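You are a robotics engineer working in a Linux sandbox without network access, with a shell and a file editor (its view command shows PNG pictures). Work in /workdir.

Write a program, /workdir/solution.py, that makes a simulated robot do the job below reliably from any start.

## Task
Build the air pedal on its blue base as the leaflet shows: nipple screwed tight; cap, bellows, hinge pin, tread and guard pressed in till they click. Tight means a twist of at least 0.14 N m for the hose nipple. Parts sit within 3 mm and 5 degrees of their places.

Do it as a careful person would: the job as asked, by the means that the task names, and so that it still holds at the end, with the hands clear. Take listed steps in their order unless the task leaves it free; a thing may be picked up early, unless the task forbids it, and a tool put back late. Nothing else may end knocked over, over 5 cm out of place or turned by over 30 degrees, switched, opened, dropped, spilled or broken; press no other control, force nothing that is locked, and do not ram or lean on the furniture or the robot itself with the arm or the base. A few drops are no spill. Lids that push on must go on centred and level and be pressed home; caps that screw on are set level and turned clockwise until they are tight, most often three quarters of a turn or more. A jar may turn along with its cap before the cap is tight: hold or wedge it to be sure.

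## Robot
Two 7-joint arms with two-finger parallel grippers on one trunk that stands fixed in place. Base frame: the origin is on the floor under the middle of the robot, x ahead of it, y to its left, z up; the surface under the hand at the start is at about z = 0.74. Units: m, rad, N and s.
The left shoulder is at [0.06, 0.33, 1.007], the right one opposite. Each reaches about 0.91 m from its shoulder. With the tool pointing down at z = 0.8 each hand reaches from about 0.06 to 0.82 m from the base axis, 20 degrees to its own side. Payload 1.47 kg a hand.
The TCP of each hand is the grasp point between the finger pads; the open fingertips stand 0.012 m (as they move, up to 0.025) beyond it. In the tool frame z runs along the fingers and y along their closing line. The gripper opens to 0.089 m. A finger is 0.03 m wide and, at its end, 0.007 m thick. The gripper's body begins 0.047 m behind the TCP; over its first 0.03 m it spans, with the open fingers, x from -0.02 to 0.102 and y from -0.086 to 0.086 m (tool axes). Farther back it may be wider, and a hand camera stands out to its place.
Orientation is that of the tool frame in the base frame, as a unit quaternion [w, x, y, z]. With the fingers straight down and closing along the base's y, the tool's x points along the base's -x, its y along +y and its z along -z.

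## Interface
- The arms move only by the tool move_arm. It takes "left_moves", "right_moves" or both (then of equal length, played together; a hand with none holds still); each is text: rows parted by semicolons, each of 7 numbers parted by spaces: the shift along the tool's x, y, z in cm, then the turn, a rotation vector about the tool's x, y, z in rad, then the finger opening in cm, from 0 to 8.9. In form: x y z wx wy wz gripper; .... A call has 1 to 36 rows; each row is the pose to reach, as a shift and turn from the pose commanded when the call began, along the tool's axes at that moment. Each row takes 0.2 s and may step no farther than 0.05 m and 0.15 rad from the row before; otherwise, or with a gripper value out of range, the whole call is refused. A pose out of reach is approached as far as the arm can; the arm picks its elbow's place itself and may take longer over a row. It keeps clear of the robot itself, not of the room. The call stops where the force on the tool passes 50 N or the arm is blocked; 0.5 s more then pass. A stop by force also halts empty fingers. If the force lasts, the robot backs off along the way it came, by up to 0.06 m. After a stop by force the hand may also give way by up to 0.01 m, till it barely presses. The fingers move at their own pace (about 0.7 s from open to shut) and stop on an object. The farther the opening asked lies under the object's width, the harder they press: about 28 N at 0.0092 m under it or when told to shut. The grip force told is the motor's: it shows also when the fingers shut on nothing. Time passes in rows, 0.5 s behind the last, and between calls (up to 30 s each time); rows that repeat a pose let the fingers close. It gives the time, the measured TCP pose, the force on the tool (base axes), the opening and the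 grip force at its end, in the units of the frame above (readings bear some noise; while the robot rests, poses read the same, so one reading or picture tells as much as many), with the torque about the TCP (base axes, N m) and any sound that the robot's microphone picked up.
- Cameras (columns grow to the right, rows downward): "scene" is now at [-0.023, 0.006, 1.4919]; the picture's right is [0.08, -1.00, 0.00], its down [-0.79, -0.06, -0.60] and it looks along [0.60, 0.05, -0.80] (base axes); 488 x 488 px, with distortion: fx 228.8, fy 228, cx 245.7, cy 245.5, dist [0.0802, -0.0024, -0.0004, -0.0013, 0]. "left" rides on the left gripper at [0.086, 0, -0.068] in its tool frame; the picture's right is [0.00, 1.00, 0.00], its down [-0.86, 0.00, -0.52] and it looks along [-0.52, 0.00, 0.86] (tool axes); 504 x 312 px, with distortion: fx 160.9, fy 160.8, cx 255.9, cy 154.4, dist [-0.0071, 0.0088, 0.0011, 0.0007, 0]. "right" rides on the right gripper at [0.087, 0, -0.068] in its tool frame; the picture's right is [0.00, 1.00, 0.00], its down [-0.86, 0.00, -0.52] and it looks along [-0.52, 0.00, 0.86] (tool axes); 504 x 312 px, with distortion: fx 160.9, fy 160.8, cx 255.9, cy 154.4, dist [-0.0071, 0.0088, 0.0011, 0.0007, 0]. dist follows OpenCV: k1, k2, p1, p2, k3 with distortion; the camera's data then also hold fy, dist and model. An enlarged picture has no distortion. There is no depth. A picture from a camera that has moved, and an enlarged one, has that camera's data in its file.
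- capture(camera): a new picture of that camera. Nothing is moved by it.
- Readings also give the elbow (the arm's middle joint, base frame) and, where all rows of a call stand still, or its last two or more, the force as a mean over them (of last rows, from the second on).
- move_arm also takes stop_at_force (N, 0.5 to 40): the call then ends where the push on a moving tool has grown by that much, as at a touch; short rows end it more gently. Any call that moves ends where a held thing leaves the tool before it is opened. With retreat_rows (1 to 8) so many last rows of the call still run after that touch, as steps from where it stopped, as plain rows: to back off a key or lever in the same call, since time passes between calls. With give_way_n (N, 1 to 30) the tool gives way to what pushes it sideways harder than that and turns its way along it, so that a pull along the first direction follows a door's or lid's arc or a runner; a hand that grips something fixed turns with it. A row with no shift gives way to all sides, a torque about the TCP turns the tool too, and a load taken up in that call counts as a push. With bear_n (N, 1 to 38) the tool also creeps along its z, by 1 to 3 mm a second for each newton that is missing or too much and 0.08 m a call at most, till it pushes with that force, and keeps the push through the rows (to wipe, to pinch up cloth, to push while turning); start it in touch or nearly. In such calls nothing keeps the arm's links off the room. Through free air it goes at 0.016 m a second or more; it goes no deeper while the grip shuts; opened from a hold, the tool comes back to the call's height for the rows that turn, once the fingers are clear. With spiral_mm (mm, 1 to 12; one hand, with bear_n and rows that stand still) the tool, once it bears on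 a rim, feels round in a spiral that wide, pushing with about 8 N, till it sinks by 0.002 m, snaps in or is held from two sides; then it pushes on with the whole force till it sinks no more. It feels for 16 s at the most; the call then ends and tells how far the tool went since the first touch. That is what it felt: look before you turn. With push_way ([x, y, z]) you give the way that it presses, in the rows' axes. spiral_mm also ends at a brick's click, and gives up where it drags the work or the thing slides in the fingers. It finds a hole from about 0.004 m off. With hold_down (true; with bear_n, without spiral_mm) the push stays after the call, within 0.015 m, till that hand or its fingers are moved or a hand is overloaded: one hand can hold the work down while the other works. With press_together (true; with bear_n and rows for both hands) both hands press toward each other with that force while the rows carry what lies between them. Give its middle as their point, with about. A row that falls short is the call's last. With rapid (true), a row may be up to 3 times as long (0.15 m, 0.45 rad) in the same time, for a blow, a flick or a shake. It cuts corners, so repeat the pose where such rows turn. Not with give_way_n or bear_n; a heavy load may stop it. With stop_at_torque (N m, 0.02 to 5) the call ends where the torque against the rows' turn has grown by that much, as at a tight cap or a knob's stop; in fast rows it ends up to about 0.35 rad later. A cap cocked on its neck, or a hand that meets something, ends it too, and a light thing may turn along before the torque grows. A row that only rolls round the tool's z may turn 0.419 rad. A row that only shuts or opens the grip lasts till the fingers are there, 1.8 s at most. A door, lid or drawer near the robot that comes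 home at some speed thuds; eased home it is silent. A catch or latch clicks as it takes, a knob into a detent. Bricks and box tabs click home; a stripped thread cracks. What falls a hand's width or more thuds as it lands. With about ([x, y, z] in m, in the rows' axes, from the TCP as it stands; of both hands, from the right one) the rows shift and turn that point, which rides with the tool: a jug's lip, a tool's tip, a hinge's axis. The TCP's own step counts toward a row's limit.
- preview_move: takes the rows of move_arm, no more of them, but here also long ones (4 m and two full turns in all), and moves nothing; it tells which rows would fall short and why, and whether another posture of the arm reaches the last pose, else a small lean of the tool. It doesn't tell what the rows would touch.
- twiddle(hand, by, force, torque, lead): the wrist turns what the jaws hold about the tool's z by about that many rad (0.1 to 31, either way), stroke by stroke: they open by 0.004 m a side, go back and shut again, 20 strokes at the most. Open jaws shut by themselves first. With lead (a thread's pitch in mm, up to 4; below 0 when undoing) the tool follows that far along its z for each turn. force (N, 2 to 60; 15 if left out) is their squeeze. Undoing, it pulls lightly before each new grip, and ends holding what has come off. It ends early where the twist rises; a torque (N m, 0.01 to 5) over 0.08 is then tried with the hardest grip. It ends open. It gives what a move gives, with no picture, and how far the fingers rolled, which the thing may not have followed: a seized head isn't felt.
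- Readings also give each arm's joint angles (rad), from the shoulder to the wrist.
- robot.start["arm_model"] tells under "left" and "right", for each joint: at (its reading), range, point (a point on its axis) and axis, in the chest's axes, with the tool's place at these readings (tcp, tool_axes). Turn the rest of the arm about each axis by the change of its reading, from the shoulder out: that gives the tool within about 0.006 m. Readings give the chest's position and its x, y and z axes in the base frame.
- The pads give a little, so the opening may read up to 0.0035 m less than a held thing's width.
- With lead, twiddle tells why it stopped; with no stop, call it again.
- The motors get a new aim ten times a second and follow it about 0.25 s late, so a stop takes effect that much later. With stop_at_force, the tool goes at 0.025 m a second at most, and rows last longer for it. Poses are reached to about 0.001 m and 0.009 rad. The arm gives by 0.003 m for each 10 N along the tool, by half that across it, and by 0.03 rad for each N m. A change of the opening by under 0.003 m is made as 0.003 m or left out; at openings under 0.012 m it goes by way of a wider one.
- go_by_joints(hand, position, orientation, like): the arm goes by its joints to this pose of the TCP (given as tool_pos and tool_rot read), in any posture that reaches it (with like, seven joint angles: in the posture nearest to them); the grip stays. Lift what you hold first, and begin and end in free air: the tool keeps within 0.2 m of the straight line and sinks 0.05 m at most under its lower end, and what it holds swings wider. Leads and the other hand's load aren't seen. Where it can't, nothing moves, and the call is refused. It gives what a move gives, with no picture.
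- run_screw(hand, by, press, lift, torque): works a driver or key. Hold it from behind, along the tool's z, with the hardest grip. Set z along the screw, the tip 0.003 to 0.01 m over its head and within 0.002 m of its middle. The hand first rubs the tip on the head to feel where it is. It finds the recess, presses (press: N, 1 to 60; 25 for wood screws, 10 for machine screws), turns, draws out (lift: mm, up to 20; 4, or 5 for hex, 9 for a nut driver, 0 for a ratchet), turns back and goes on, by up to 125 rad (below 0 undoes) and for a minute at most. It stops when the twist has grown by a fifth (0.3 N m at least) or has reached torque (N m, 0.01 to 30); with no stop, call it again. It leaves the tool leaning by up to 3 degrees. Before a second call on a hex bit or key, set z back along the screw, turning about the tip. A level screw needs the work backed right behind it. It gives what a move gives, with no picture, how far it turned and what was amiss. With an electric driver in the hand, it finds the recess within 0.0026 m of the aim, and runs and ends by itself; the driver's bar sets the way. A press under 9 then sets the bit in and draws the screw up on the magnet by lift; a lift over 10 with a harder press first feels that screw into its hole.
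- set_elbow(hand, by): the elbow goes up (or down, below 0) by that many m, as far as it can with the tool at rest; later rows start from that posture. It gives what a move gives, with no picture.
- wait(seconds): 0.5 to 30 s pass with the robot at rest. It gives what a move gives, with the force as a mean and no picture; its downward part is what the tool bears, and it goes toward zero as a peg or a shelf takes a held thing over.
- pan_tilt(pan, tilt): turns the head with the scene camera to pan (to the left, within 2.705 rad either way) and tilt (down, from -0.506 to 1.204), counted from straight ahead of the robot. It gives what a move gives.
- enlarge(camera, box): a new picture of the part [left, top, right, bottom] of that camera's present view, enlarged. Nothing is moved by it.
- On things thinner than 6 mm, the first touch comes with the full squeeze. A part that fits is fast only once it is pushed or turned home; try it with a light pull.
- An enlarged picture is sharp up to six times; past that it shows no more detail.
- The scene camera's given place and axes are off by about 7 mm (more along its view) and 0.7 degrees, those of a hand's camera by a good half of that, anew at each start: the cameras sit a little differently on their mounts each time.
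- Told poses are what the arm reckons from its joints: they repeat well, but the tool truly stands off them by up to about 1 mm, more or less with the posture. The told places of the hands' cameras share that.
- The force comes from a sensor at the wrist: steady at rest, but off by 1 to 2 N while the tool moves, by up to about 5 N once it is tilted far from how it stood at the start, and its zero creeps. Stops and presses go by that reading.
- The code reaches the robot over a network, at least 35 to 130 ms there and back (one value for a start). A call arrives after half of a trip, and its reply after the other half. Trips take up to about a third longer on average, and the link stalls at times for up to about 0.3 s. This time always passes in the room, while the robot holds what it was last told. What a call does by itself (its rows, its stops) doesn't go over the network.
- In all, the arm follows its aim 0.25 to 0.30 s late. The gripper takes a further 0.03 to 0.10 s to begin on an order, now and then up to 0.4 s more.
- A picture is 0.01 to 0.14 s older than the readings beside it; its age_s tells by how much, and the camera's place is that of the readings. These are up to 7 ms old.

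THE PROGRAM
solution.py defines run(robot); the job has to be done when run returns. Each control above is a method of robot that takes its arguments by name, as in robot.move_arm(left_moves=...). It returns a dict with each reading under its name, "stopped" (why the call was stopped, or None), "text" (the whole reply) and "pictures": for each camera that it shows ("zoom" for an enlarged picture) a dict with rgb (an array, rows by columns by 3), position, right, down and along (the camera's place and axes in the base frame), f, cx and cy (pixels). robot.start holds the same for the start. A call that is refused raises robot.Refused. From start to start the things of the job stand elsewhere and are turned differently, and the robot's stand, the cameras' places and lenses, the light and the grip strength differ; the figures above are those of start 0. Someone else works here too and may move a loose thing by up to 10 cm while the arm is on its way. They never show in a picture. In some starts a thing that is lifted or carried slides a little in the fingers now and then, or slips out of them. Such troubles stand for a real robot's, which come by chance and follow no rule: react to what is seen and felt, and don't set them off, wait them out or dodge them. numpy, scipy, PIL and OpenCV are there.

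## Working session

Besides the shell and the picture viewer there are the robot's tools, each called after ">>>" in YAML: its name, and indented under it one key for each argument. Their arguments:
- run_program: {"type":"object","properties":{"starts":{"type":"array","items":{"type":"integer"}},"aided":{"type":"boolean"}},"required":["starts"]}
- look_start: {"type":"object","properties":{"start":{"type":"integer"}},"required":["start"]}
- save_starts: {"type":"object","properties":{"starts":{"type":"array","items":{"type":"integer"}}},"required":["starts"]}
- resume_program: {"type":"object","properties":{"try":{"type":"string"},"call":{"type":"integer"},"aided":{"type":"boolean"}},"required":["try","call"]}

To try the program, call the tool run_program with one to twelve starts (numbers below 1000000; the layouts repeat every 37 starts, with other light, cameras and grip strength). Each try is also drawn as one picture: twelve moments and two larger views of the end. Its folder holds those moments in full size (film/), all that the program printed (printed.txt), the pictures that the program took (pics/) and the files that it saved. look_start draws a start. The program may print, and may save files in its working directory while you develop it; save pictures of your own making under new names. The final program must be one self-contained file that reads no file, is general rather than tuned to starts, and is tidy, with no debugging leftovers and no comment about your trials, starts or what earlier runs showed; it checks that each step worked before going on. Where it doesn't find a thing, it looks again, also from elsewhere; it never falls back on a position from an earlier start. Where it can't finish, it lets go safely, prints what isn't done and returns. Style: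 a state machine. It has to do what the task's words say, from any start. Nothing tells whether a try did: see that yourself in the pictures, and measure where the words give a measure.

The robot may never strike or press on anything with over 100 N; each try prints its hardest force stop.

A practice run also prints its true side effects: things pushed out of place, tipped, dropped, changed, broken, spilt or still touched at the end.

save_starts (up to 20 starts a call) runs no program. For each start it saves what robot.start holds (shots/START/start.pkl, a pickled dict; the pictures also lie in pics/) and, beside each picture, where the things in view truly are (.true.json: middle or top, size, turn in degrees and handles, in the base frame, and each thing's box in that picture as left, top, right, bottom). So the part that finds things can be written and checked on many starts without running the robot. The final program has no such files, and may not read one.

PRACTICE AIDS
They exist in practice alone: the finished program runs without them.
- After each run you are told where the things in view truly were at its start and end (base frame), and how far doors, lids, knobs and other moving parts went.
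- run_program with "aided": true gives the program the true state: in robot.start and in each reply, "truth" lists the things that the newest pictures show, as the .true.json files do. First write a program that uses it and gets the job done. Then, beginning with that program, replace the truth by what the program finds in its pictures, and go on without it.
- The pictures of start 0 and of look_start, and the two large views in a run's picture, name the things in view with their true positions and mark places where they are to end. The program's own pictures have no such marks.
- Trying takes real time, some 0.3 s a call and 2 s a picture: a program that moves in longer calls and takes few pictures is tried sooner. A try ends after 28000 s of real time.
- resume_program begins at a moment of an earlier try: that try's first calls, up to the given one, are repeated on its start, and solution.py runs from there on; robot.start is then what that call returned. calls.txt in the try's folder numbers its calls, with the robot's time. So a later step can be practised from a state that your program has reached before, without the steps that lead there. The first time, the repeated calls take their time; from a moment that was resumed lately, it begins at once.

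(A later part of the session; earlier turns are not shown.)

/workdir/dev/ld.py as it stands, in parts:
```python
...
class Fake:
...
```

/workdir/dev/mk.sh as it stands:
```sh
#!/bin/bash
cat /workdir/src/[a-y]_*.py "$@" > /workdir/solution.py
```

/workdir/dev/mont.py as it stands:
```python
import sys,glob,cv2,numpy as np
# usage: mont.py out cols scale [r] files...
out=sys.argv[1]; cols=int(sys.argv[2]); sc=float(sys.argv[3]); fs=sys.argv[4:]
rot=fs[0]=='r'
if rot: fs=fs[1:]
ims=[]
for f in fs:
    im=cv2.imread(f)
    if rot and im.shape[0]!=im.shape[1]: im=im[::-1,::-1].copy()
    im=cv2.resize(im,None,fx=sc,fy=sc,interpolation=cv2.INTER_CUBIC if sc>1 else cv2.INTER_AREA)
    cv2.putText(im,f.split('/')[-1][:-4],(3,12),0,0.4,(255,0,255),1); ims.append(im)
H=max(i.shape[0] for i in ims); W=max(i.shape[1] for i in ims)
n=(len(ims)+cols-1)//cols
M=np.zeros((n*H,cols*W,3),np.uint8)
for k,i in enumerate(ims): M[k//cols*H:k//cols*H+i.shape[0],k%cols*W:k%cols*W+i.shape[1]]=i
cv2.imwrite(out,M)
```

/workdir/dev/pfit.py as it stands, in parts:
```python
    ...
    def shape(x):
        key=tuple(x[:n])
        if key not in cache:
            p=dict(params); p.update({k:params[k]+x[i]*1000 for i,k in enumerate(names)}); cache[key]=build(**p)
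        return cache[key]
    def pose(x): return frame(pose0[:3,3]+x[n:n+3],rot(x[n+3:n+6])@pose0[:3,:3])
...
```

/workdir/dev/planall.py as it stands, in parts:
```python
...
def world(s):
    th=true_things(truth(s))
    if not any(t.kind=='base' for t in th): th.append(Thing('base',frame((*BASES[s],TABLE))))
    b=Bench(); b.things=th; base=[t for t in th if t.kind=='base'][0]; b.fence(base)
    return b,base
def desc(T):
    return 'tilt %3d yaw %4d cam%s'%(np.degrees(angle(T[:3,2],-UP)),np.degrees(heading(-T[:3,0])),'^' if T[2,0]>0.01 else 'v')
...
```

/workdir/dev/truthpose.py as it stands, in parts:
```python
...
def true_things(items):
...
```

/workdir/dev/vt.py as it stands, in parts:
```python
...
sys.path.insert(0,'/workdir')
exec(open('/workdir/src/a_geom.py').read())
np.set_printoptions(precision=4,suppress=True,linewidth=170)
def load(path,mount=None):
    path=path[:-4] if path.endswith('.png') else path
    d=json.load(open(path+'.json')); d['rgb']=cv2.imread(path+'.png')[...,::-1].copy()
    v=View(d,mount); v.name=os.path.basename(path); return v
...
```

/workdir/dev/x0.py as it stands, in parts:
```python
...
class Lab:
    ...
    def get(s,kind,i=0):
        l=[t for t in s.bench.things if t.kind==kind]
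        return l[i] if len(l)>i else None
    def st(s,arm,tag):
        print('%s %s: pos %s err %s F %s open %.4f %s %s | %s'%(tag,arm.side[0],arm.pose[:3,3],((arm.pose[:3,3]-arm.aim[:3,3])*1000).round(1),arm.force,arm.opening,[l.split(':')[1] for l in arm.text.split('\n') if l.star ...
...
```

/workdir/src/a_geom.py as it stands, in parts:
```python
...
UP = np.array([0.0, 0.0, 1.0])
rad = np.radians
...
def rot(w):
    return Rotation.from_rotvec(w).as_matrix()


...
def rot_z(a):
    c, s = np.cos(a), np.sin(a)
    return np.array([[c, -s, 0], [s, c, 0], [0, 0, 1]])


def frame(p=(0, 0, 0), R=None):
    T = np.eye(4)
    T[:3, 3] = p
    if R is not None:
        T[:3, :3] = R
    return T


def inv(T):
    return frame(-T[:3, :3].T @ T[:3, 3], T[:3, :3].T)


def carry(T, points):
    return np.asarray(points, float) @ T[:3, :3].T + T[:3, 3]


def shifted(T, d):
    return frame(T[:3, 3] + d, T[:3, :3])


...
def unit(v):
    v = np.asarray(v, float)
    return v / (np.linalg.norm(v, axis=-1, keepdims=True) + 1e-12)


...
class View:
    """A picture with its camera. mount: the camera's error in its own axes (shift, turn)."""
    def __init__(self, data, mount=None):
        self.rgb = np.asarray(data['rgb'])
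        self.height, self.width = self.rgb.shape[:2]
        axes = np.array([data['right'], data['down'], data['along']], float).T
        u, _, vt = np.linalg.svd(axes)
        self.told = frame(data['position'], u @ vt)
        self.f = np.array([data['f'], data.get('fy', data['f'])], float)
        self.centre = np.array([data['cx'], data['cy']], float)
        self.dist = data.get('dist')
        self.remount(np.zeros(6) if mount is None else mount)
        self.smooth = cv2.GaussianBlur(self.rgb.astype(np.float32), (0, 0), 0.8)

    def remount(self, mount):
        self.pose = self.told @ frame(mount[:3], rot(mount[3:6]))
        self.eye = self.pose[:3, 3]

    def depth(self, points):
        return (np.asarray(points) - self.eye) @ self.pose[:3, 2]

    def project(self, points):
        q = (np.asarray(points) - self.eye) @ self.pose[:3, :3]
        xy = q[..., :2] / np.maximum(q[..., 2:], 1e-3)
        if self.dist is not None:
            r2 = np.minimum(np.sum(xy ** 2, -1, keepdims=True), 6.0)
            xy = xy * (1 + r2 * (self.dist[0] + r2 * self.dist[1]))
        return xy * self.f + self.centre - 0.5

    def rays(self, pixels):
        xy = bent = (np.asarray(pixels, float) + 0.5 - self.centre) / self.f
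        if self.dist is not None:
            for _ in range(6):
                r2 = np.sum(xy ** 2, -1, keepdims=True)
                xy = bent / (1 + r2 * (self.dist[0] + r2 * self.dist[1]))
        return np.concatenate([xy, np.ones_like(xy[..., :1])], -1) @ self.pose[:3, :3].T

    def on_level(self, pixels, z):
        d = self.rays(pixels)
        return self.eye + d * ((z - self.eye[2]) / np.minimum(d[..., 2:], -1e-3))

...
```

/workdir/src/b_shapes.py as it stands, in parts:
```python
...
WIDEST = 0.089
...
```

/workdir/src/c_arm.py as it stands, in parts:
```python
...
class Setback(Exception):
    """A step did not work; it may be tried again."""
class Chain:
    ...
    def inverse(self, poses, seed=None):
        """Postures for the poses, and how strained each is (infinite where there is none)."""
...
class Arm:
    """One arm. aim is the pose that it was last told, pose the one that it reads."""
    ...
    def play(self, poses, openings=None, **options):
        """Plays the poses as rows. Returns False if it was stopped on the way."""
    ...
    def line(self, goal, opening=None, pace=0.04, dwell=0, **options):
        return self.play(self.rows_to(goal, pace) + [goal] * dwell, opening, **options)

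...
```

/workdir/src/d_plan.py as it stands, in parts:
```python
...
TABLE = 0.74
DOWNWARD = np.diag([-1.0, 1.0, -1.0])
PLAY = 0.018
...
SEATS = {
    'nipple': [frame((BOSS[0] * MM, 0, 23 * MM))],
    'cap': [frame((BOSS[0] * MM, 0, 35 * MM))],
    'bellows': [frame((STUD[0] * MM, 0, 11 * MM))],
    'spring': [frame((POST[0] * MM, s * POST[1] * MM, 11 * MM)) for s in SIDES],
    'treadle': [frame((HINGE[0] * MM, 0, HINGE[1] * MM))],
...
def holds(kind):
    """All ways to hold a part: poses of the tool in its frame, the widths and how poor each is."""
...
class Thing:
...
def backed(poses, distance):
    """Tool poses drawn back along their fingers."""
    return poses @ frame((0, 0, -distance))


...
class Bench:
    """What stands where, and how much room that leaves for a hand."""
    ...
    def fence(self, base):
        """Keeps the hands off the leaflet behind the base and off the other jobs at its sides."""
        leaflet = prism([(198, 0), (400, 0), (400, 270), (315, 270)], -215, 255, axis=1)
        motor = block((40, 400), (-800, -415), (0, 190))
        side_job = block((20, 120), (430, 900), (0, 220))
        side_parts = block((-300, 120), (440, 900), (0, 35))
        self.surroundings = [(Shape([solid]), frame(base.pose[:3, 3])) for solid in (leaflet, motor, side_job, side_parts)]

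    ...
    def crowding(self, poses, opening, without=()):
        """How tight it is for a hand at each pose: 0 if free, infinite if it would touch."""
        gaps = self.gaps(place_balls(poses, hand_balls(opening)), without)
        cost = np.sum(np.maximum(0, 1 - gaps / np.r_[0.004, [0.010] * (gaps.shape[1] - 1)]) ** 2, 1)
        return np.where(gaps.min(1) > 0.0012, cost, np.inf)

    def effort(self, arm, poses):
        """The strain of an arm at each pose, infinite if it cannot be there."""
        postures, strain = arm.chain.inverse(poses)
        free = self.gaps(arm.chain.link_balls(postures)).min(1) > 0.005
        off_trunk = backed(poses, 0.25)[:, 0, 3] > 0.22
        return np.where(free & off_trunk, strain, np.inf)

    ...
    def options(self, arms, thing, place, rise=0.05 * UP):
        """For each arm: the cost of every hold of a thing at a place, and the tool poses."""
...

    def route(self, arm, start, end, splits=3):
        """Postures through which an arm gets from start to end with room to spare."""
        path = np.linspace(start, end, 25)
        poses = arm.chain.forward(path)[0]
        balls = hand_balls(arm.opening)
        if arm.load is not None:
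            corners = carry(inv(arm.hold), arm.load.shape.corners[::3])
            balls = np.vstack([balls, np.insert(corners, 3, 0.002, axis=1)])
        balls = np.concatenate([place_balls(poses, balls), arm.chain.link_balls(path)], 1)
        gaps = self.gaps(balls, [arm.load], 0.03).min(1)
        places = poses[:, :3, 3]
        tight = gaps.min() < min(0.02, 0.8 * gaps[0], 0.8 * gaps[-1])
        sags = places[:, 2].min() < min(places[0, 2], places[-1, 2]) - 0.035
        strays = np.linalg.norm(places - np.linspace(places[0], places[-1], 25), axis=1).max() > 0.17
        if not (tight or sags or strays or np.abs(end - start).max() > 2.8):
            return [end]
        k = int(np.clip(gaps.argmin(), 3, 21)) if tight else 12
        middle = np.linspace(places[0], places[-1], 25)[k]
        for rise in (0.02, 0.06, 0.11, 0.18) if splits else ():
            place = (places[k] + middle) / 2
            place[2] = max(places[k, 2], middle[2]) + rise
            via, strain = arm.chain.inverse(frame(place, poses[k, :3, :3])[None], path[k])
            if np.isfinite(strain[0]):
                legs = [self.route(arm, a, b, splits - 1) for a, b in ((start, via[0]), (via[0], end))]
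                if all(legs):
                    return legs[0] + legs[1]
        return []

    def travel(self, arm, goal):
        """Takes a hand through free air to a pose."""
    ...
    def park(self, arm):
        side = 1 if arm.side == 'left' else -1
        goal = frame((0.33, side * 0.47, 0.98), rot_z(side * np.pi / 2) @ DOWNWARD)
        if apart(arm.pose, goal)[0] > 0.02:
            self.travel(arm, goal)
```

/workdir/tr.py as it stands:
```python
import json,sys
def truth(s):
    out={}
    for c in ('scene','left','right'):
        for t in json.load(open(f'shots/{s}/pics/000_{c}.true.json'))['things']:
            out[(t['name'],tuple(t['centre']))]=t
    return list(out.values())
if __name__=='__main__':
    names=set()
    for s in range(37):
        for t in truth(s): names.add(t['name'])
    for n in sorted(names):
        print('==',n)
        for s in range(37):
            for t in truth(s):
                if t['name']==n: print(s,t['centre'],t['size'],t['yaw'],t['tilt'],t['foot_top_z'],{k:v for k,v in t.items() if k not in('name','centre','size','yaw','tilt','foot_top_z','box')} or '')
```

View /workdir/runs/031_start0/film.png

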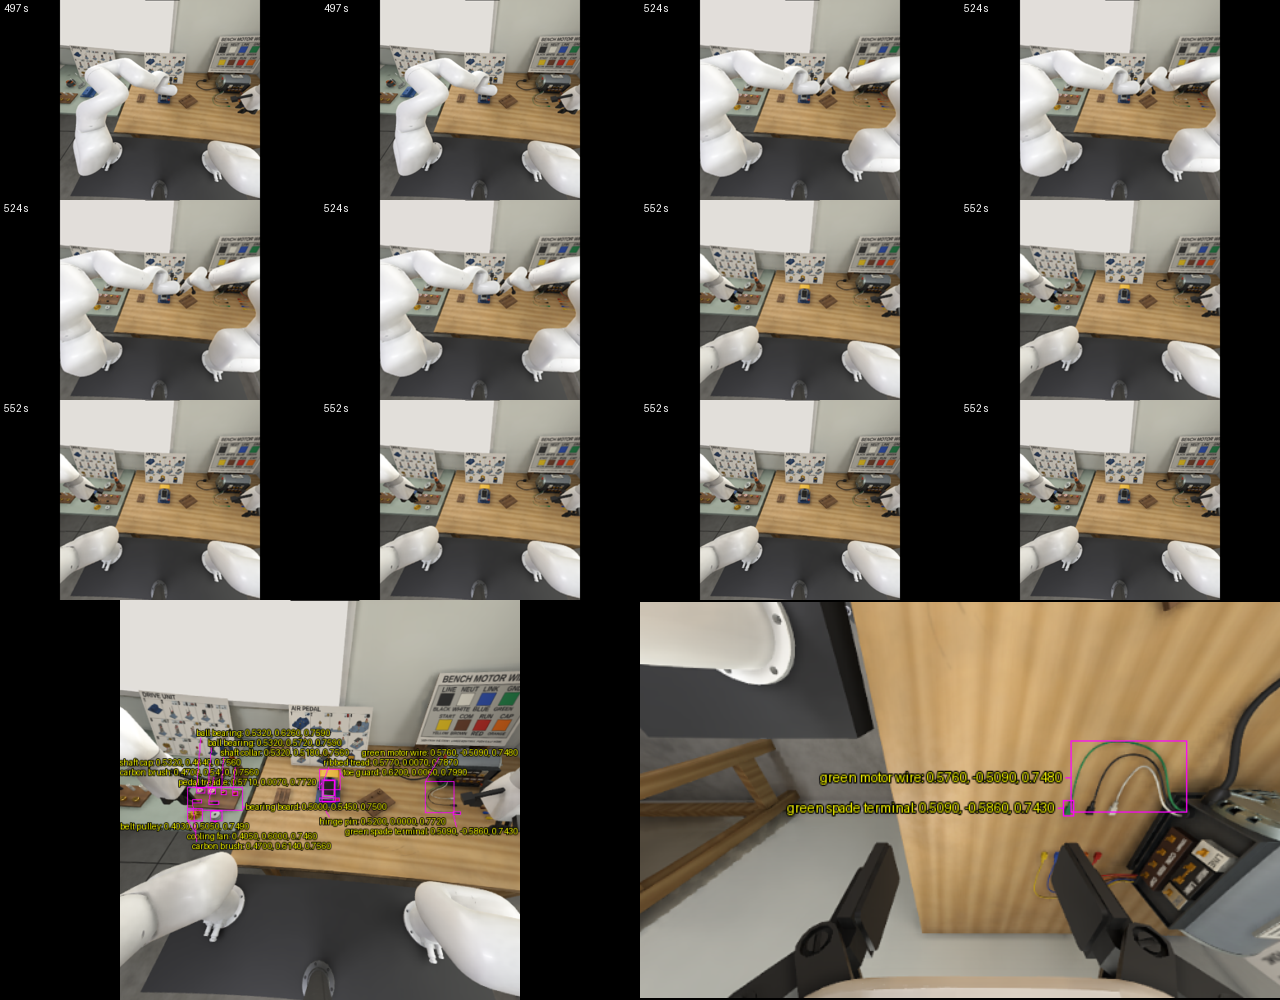

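```bash
cd /workdir
python3 - <<'E'
from tr import truth
import json
for s in range(37):
    t=truth(s)
    odd=[(x['name'],x['tilt'],x['foot_top_z']) for x in t if (x['name']=='ribbed tread' and (x['tilt']>1 or x['foot_top_z'][0]>0.741)) or (x['name'] in('pedal treadle','air bellows','return spring') and (x['tilt']>1 or x['foot_top_z'][0]>0.741)) or (x['name'] in('hose nipple','dust cap','toe guard') and (x['tilt']<88 or x['foot_top_z'][0]>0.741))or (x['name'] in('hinge pin',) and (x['tilt']<88 or abs(x['foot_top_z'][0]-0.749)>0.0011))]
    j=json.load(open(f'shots/{s}/pics/000_scene.json'))
    if odd: print(s,odd)
print([round(json.load(open(f'shots/{s}/pics/000_scene.json'))['f']) for s in range(37)])
print([round(json.load(open(f'shots/{s}/pics/000_left.json'))['f']) for s in range(37)])
print([json.load(open(f'shots/{s}/pics/000_scene.json'))['position'] for s in range(0,37,6)])
print([json.load(open(f'shots/{s}/pics/000_scene.json'))['along'] for s in range(0,37,6)])
E
ls runs/010_start1/pics; python3 dev/mont.py /tmp/m.png 6 0.5 $(for s in 1 2 5 9 10 13 18 21 24 28 33 36; do echo shots/$s/pics/000_scene.png; done)
```

```text
1 [('return spring', 90, [0.738, 0.758]), ('ribbed tread', 10, [0.737, 0.766])]
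2 [('ribbed tread', 13, [0.737, 0.769])]
4 [('ribbed tread', 12, [0.737, 0.769])]
7 [('ribbed tread', 17, [0.737, 0.778])]
10 [('ribbed tread', 15, [0.737, 0.769])]
12 [('ribbed tread', 0, [0.753, 0.765])]
17 [('ribbed tread', 20, [0.741, 0.774])]
18 [('ribbed tread', 20, [0.738, 0.771])]
21 [('toe guard', 0, [0.74, 0.835])]
23 [('ribbed tread', 17, [0.737, 0.778])]
26 [('ribbed tread', 0, [0.753, 0.765])]
29 [('ribbed tread', 11, [0.737, 0.767])]
32 [('ribbed tread', 7, [0.737, 0.76])]
33 [('hose nipple', 90, [0.749, 0.773])]
35 [('ribbed tread', 0, [0.753, 0.766])]
36 [('ribbed tread', 11, [0.737, 0.768])]
[229, 238, 221, 225, 220, 192, 188, 184, 222, 190, 191, 240, 185, 228, 183, 178, 203, 193, 202, 226, 208, 193, 223, 163, 197, 211, 189, 226, 211, 235, 190, 236, 189, 164, 196, 205, 232]
[161, 161, 161, 161, 161, 161, 161, 161, 161, 161, 161, 161, 161, 161, 161, 161, 161, 161, 161, 161, 161, 161, 161, 161, 161, 161, 161, 161, 161, 161, 161, 161, 161, 161, 161, 161, 161]
[[-0.023, 0.006, 1.4919], [-0.0271, -0.0036, 1.4869], [-0.0168, -0.0154, 1.5024], [-0.0221, 0.0038, 1.4928], [-0.0162, -0.0028, 1.5011], [-0.0186, 0.0008, 1.4975], [-0.0202, 0.0045, 1.4953]]
[[0.6022, 0.0457, -0.797], [0.5508, -0.0261, -0.8342], [0.6887, -0.1243, -0.7143], [0.6123, 0.0292, -0.79], [0.6891, -0.0222, -0.7243], [0.6581, 0.0069, -0.7529], [0.6368, 0.035, -0.7702]]
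000_left.json
000_left.png
000_right.json
000_right.png
000_scene.json
000_scene.png
009_zoom.json
009_zoom.png
010_zoom.json
010_zoom.png
011_zoom.json
011_zoom.png
012_zoom.json
012_zoom.png
013_zoom.json
013_zoom.png
014_zoom.json
014_zoom.png
015_zoom.json
015_zoom.png
016_zoom.json
016_zoom.png
```

View /tmp/m.png

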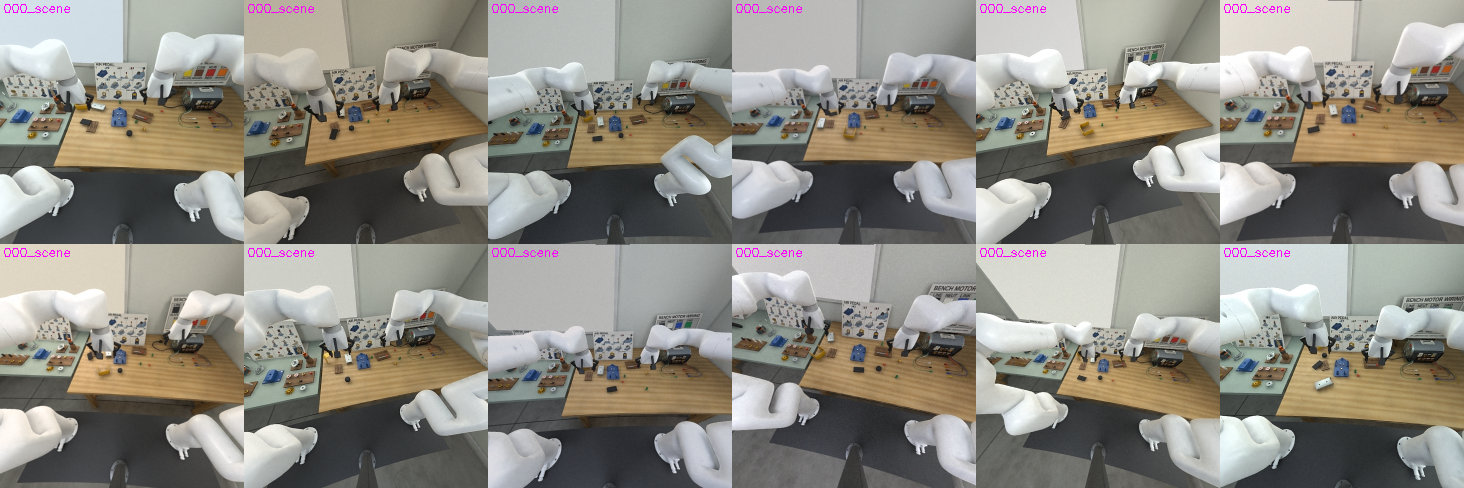

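```bash
cd /workdir; cat runs/003_start0/pics/000_scene.json; echo; cat runs/003_start0/pics/004_zoom.json; echo; cat runs/003_start0/pics/005_zoom.json; echo; cat runs/026_start0/pics/203_zoom.json; echo; grep -n enlarge runs/003_start0/solution.py | head -5; python3 - <<'E'
import pickle
s=pickle.load(open('shots/0/start.pkl','rb'))
print({k:(v if k!='rgb' else 0) for k,v in s['pictures']['left'].items()}); print(s.keys()); print(s['arm_model']['left']['range'])
E
```

```text
{"position": [-0.023, 0.006, 1.4919], "right": [0.0757, -0.9971, 0.0], "down": [-0.7948, -0.0603, -0.6039], "along": [0.6022, 0.0457, -0.797], "f": 228.8, "cx": 245.7, "cy": 245.5, "fy": 228.0, "dist": [0.0802, -0.0024, -0.0004, -0.0013, 0], "model": "radial", "age_s": 0.103}
{"position": [-0.023, 0.006, 1.4919], "right": [0.0753, -0.9972, 0.0], "down": [-0.7948, -0.06, -0.6039], "along": [0.6022, 0.0455, -0.797], "f": 627.9, "cx": 205.7, "cy": 258.8, "age_s": 0.104}
{"position": [-0.023, 0.006, 1.4919], "right": [0.0753, -0.9972, 0.0], "down": [-0.7948, -0.06, -0.6039], "along": [0.6022, 0.0455, -0.797], "f": 1395.3, "cx": 187.4, "cy": 307.7, "age_s": 0.087}
{"position": [0.4156, 0.1439, 0.8985], "right": [1.0, -0.0009, 0.0028], "down": [-0.0022, -0.857, 0.5153], "along": [0.002, -0.5153, -0.857], "f": 963.8, "cx": 275.3, "cy": 146.8, "age_s": 0.094}
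5:    r=robot.enlarge(camera='scene',box=[200,120,320,200]); print(r['text'], r.keys()); print({k:(v.shape if hasattr(v,'shape') else v) for k,v in r['pictures']['zoom'].items()})
6:    r=robot.enlarge(camera='scene',box=[200,120,262,182])
7:    r=robot.enlarge(camera='scene',box=[250,120,312,182])
8:    r=robot.enlarge(camera='scene',box=[170,190,350,290])
9:    r=robot.enlarge(camera='scene',box=[215,195,295,275])
{'position': array([0.3488, 0.1558, 1.1337]), 'right': array([-9.e-04,  1.e+00,  2.e-04]), 'down': array([8.561e-01, 7.000e-04, 5.169e-01]), 'along': array([ 5.169e-01,  5.000e-04, -8.561e-01]), 'f': 160.9, 'cx': 255.9, 'cy': 154.4, 'fy': 160.8, 'dist': array([-0.0071,  0.0088,  0.0011,  0.0007,  0.    ]), 'model': 'radial', 'age_s': 0.092, 'rgb': 0}
dict_keys(['stopped', 'text', 't', 'left_tool_pos', 'left_tool_rot', 'left_contact_force', 'left_ft_torque', 'left_opening', 'left_grasp_force', 'left_joint angles', 'left_elbow', 'right_tool_pos', 'right_tool_rot', 'right_contact_force', 'right_ft_torque', 'right_opening', 'right_grasp_force', 'right_joint angles', 'right_elbow', 'chest position', 'chest axes', 'head pan, tilt', 'pictures', 'arm_model'])
[[-3.05433, 3.05433], [-2.02458, 2.05949], [-3.05433, 3.05433], [-0.05236, 3.15905], [-3.05433, 3.05433], [-1.65806, 3.10669], [-3.05433, 3.05433]]
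```

```bash
cd /workdir; cat > src/e_camera.py <<'E'


# ----------------------------------------------------------------------------
# The cameras
# ----------------------------------------------------------------------------

class Camera:
    """The scene camera, or the one that rides on an arm. mount is its error, once that is known."""

    def __init__(self, robot, name, data, arm=None):
        self.robot, self.name, self.arm = robot, name, arm
        self.mount = np.zeros(6)
        self.whole = View(data)
        self.seat = inv(arm.pose) @ self.whole.told if arm else None

    def look(self, points, margin=0.012):
        """An enlarged picture that shows the points and a margin (m) round them."""
        whole = self.whole
        if self.arm:
            whole.told = self.arm.pose @ self.seat
        whole.remount(self.mount)
        size = np.array([whole.width, whole.height])
        pixels = whole.project(points, plain=True)
        pad = margin * whole.f[0] / max(np.median(whole.depth(points)), 0.05)
        low, high = np.clip(pixels.min(0) - pad, 0, size), np.clip(pixels.max(0) + pad, 0, size)
        half = size / 2 * np.clip(((high - low) / size).max(), 1 / 6, 1)
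        centre = np.clip((low + high) / 2, half, size - half)
        box = np.round(np.r_[centre - half, centre + half]).astype(int).tolist()
        view = View(self.robot.enlarge(camera=self.name, box=box)['pictures']['zoom'], self.mount)
        view.hand = (self.arm.pose, self.arm.opening) if self.arm else None
        return view
E
python3 - <<'E'
s=open('src/a_geom.py').read()
s=s.replace('''    def project(self, points):
        q = (np.asarray(points) - self.eye) @ self.pose[:3, :3]
        xy = q[..., :2] / np.maximum(q[..., 2:], 1e-3)
        if self.dist is not None:
            r2 = np.minimum(np.sum(xy ** 2, -1, keepdims=True), 6.0)
            xy = xy * (1 + r2 * (self.dist[0] + r2 * self.dist[1]))
        return xy * self.f + self.centre - 0.5

    def rays(self, pixels):
        xy = bent = (np.asarray(pixels, float) + 0.5 - self.centre) / self.f
        if self.dist is not None:
            for _ in range(6):
                r2 = np.sum(xy ** 2, -1, keepdims=True)
                xy = bent / (1 + r2 * (self.dist[0] + r2 * self.dist[1]))
''','''    def project(self, points):
        q = (np.asarray(points) - self.eye) @ self.pose[:3, :3]
        return q[..., :2] / np.maximum(q[..., 2:], 1e-3) * self.f + self.centre - 0.5

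    def rays(self, pixels):
        xy = (np.asarray(pixels, float) + 0.5 - self.centre) / self.f
''').replace("        self.dist = data.get('dist')\n","        self.hand = None\n").replace("self.f = np.array([data['f'], data.get('fy', data['f'])], float)","self.f = float(data['f'])")
open('src/a_geom.py','w').write(s)
s=open('src/e_camera.py').read()
s=s.replace(", plain=True","").replace("whole.f[0]","whole.f")
open('src/e_camera.py','w').write(s)
s=open('src/d_plan.py').read()
s=s.replace('''    def route(self, arm''','''    def outlook(self, arm, target, yaws, distance=0.22):
        """A pose from which a hand's camera sees a point past the fingers, turned by one of the yaws."""
        outward = unit(np.cross(target - arm.chain.points[0], UP))
        sight = np.array([0.087 - 0.25 * distance, 0, 0.97 * distance - 0.068])
        turns = [(lean, rot(rad(lean) * outward) @ rot_z(yaw) @ DOWNWARD) for lean in (0, 15, 30) for yaw in yaws]
        poses = np.array([frame(target - R @ sight, R) for _, R in turns])
        cost = self.effort(arm, poses) + self.crowding(poses, WIDEST) + [lean / 100 for lean, _ in turns]
        if not np.isfinite(cost.min()):
            raise Setback('the %s hand cannot look there' % arm.side)
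        return poses[cost.argmin()]

    def route(self, arm''')
open('src/d_plan.py','w').write(s)
E
cat > dev/c1.py <<'E'


import pickle
class Spy:
    def __init__(s,r): s.r=r; s.log=[]; s.tag=None
    def __getattr__(s,n): return getattr(s.r,n)
    def enlarge(s,**k):
        r=s.r.enlarge(**k); d=dict(r['pictures']['zoom']); side=k['camera']
        s.log.append(dict(tag=s.tag,cam=side,data=d,truth=r.get('truth'),reply={a:b for a,b in r.items() if a.startswith(side)})); return r
def run(robot):
    spy=Spy(robot); arms=[Arm(spy,'left'),Arm(spy,'right')]; b=Bench()
    cams={a:Camera(spy,a.side,robot.start['pictures'][a.side],a) for a in arms}
    items=list(robot.start['truth'])
    for a in arms: b.park(a)
    robot.pan_tilt(pan=0,tilt=0.85); r=robot.capture(camera='scene'); sc=Camera(spy,'scene',r['pictures']['scene']); items+=r['truth']
    for y in (0.33,0,-0.33):
        spy.tag='tile'; v=sc.look([(x,y+d,TABLE) for x in (0.33,0.93) for d in(-0.2,0.2)],0)
    def things(items):
        th=true_things(items)
        return th
    b.things=things(items); base=[t for t in b.things if t.kind=='base']
    if not base:
        rgb=spy.log[1]['data']['rgb'].astype(int); m=((rgb[...,2]>rgb[...,0]+25)).astype(np.uint8); n,l,st,c=cv2.connectedComponentsWithStats(m); k=1+st[1:,4].argmax()
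        p=View(spy.log[1]['data']).on_level(c[k],0.755); base=[Thing('base',frame((round((p[0]+0.006-0.594)/0.05)*0.05+0.594,round(p[1]/0.05)*0.05,TABLE)))]; b.things+=base
    base=base[0]; b.fence(base)
    try:
        for a,sg in zip(arms,(1,-1)):
            for yaw in (20,110,200):
                b.travel(a,b.outlook(a,base.middle,[rad(sg*yaw)])); a.play([a.aim]*2); spy.tag='calib'; cams[a].look(carry(base.pose,base.shape.corners),0.015)
            b.park(a)
        last=None
        for t in sorted(b.things,key=lambda t:t.pose[1,3]):
            if t.kind not in SEATS: continue
            try:
                take=b.options(arms,t,t.pose); seat=shifted(base.pose@SEATS[t.kind][0],0.006*UP); leave=b.options(arms,t,seat)
                tot={a:take[a][0]+np.minimum(leave[a][0],2) for a in arms}; a=min(arms,key=lambda a:tot[a].min()); k=tot[a].argmin()
                if not np.isfinite(tot[a][k]): print('no hold',t.kind); continue
                if last is not None and last is not a: b.park(last)
                last=a; w=holds(t.kind)[1][k]
                b.travel(a,backed(take[a][1][k],0.07)); a.line(a.aim,min(w+PLAY,WIDEST),dwell=3); spy.tag=t.kind; cams[a].look(carry(t.pose,t.shape.corners),0.02)
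            except Setback as e: print(t.kind,e)
    except Setback as e: print(e)
    pickle.dump(dict(log=spy.log,items=items),open('data.pkl','wb'))
E
bash dev/mk.sh dev/truthpose.py dev/c1.py; python3 -c "
exec(open('/workdir/dev/planall.py').read().split('if __name__')[0])
for s in (2,10,20):
  r=Fake(s); arms=[Arm(r,'left'),Arm(r,'right')]; b,base=world(s)
  for a,sg in zip(arms,(1,-1)):
    for yaw in (20,110,200): T=b.outlook(a,base.middle,[rad(sg*yaw)]); print(s,desc(T),T[:3,3],a.chain.inverse(T[None])[0][0].round(1))
"
```

```text
2 tilt  15 yaw   20 camv [ 0.6912 -0.0194  0.9102] [ 0.5  0.7  0.   1.2  0.   0.9 -2.3]
2 tilt  15 yaw  109 cam^ [ 0.6515 -0.001   0.8985] [ 0.5  0.6  0.   1.5  0.   0.8 -0.7]
2 tilt  15 yaw -159 cam^ [ 0.6322 -0.0419  0.8997] [ 0.6  0.6 -0.   1.5 -0.   0.8  0.9]
2 tilt  15 yaw  -20 camv [ 0.6889 -0.0765  0.9109] [ 0.2  0.6  0.2  1.5 -0.1  0.8 -2.3]
2 tilt   0 yaw -110 camv [ 0.683  -0.0801  0.9099] [ 0.3  0.8  0.2  1.1 -0.1  1.3 -0.8]
2 tilt   0 yaw  160 camv [ 0.6639 -0.0391  0.9099] [ 0.3  0.8  0.2  1.1 -0.1  1.3  0.9]
10 tilt  15 yaw   20 camv [ 0.6912 -0.0194  0.9102] [ 0.5  0.7  0.   1.2  0.   0.9 -2.3]
10 tilt  15 yaw  109 cam^ [ 0.6515 -0.001   0.8985] [ 0.5  0.6  0.   1.5  0.   0.8 -0.7]
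10 tilt  15 yaw -159 cam^ [ 0.6322 -0.042   0.8997] [ 0.6  0.6 -0.   1.5 -0.   0.8  0.9]
10 tilt  15 yaw  -20 camv [ 0.6889 -0.0765  0.9109] [ 0.2  0.6  0.2  1.5 -0.1  0.8 -2.3]
10 tilt   0 yaw -110 camv [ 0.683  -0.0801  0.9099] [ 0.3  0.8  0.2  1.1 -0.1  1.3 -0.8]
10 tilt   0 yaw  160 camv [ 0.6639 -0.0391  0.9099] [ 0.3  0.8  0.2  1.1 -0.1  1.3  0.9]
20 tilt  15 yaw   20 camv [0.6879 0.1241 0.9113] [ 0.3  0.5  0.   1.6  0.   0.8 -2.5]
20 tilt   0 yaw  110 camv [0.683  0.1301 0.9099] [ 0.3  0.7  0.   1.2  0.   1.2 -0.9]
20 tilt   0 yaw -160 camv [0.6639 0.0891 0.9099] [0.4 0.7 0.  1.2 0.  1.2 0.7]
20 tilt  15 yaw  -20 camv [0.6924 0.0676 0.9098] [ 0.4  0.9  0.2  1.  -0.2  1.  -2.2]
20 tilt  15 yaw -109 cam^ [0.6526 0.0493 0.8982] [ 0.4  0.7  0.3  1.3 -0.2  0.9 -0.5]
20 tilt  15 yaw  159 cam^ [0.6333 0.0902 0.9001] [ 0.4  0.7  0.3  1.3 -0.3  0.9  1.1]
```

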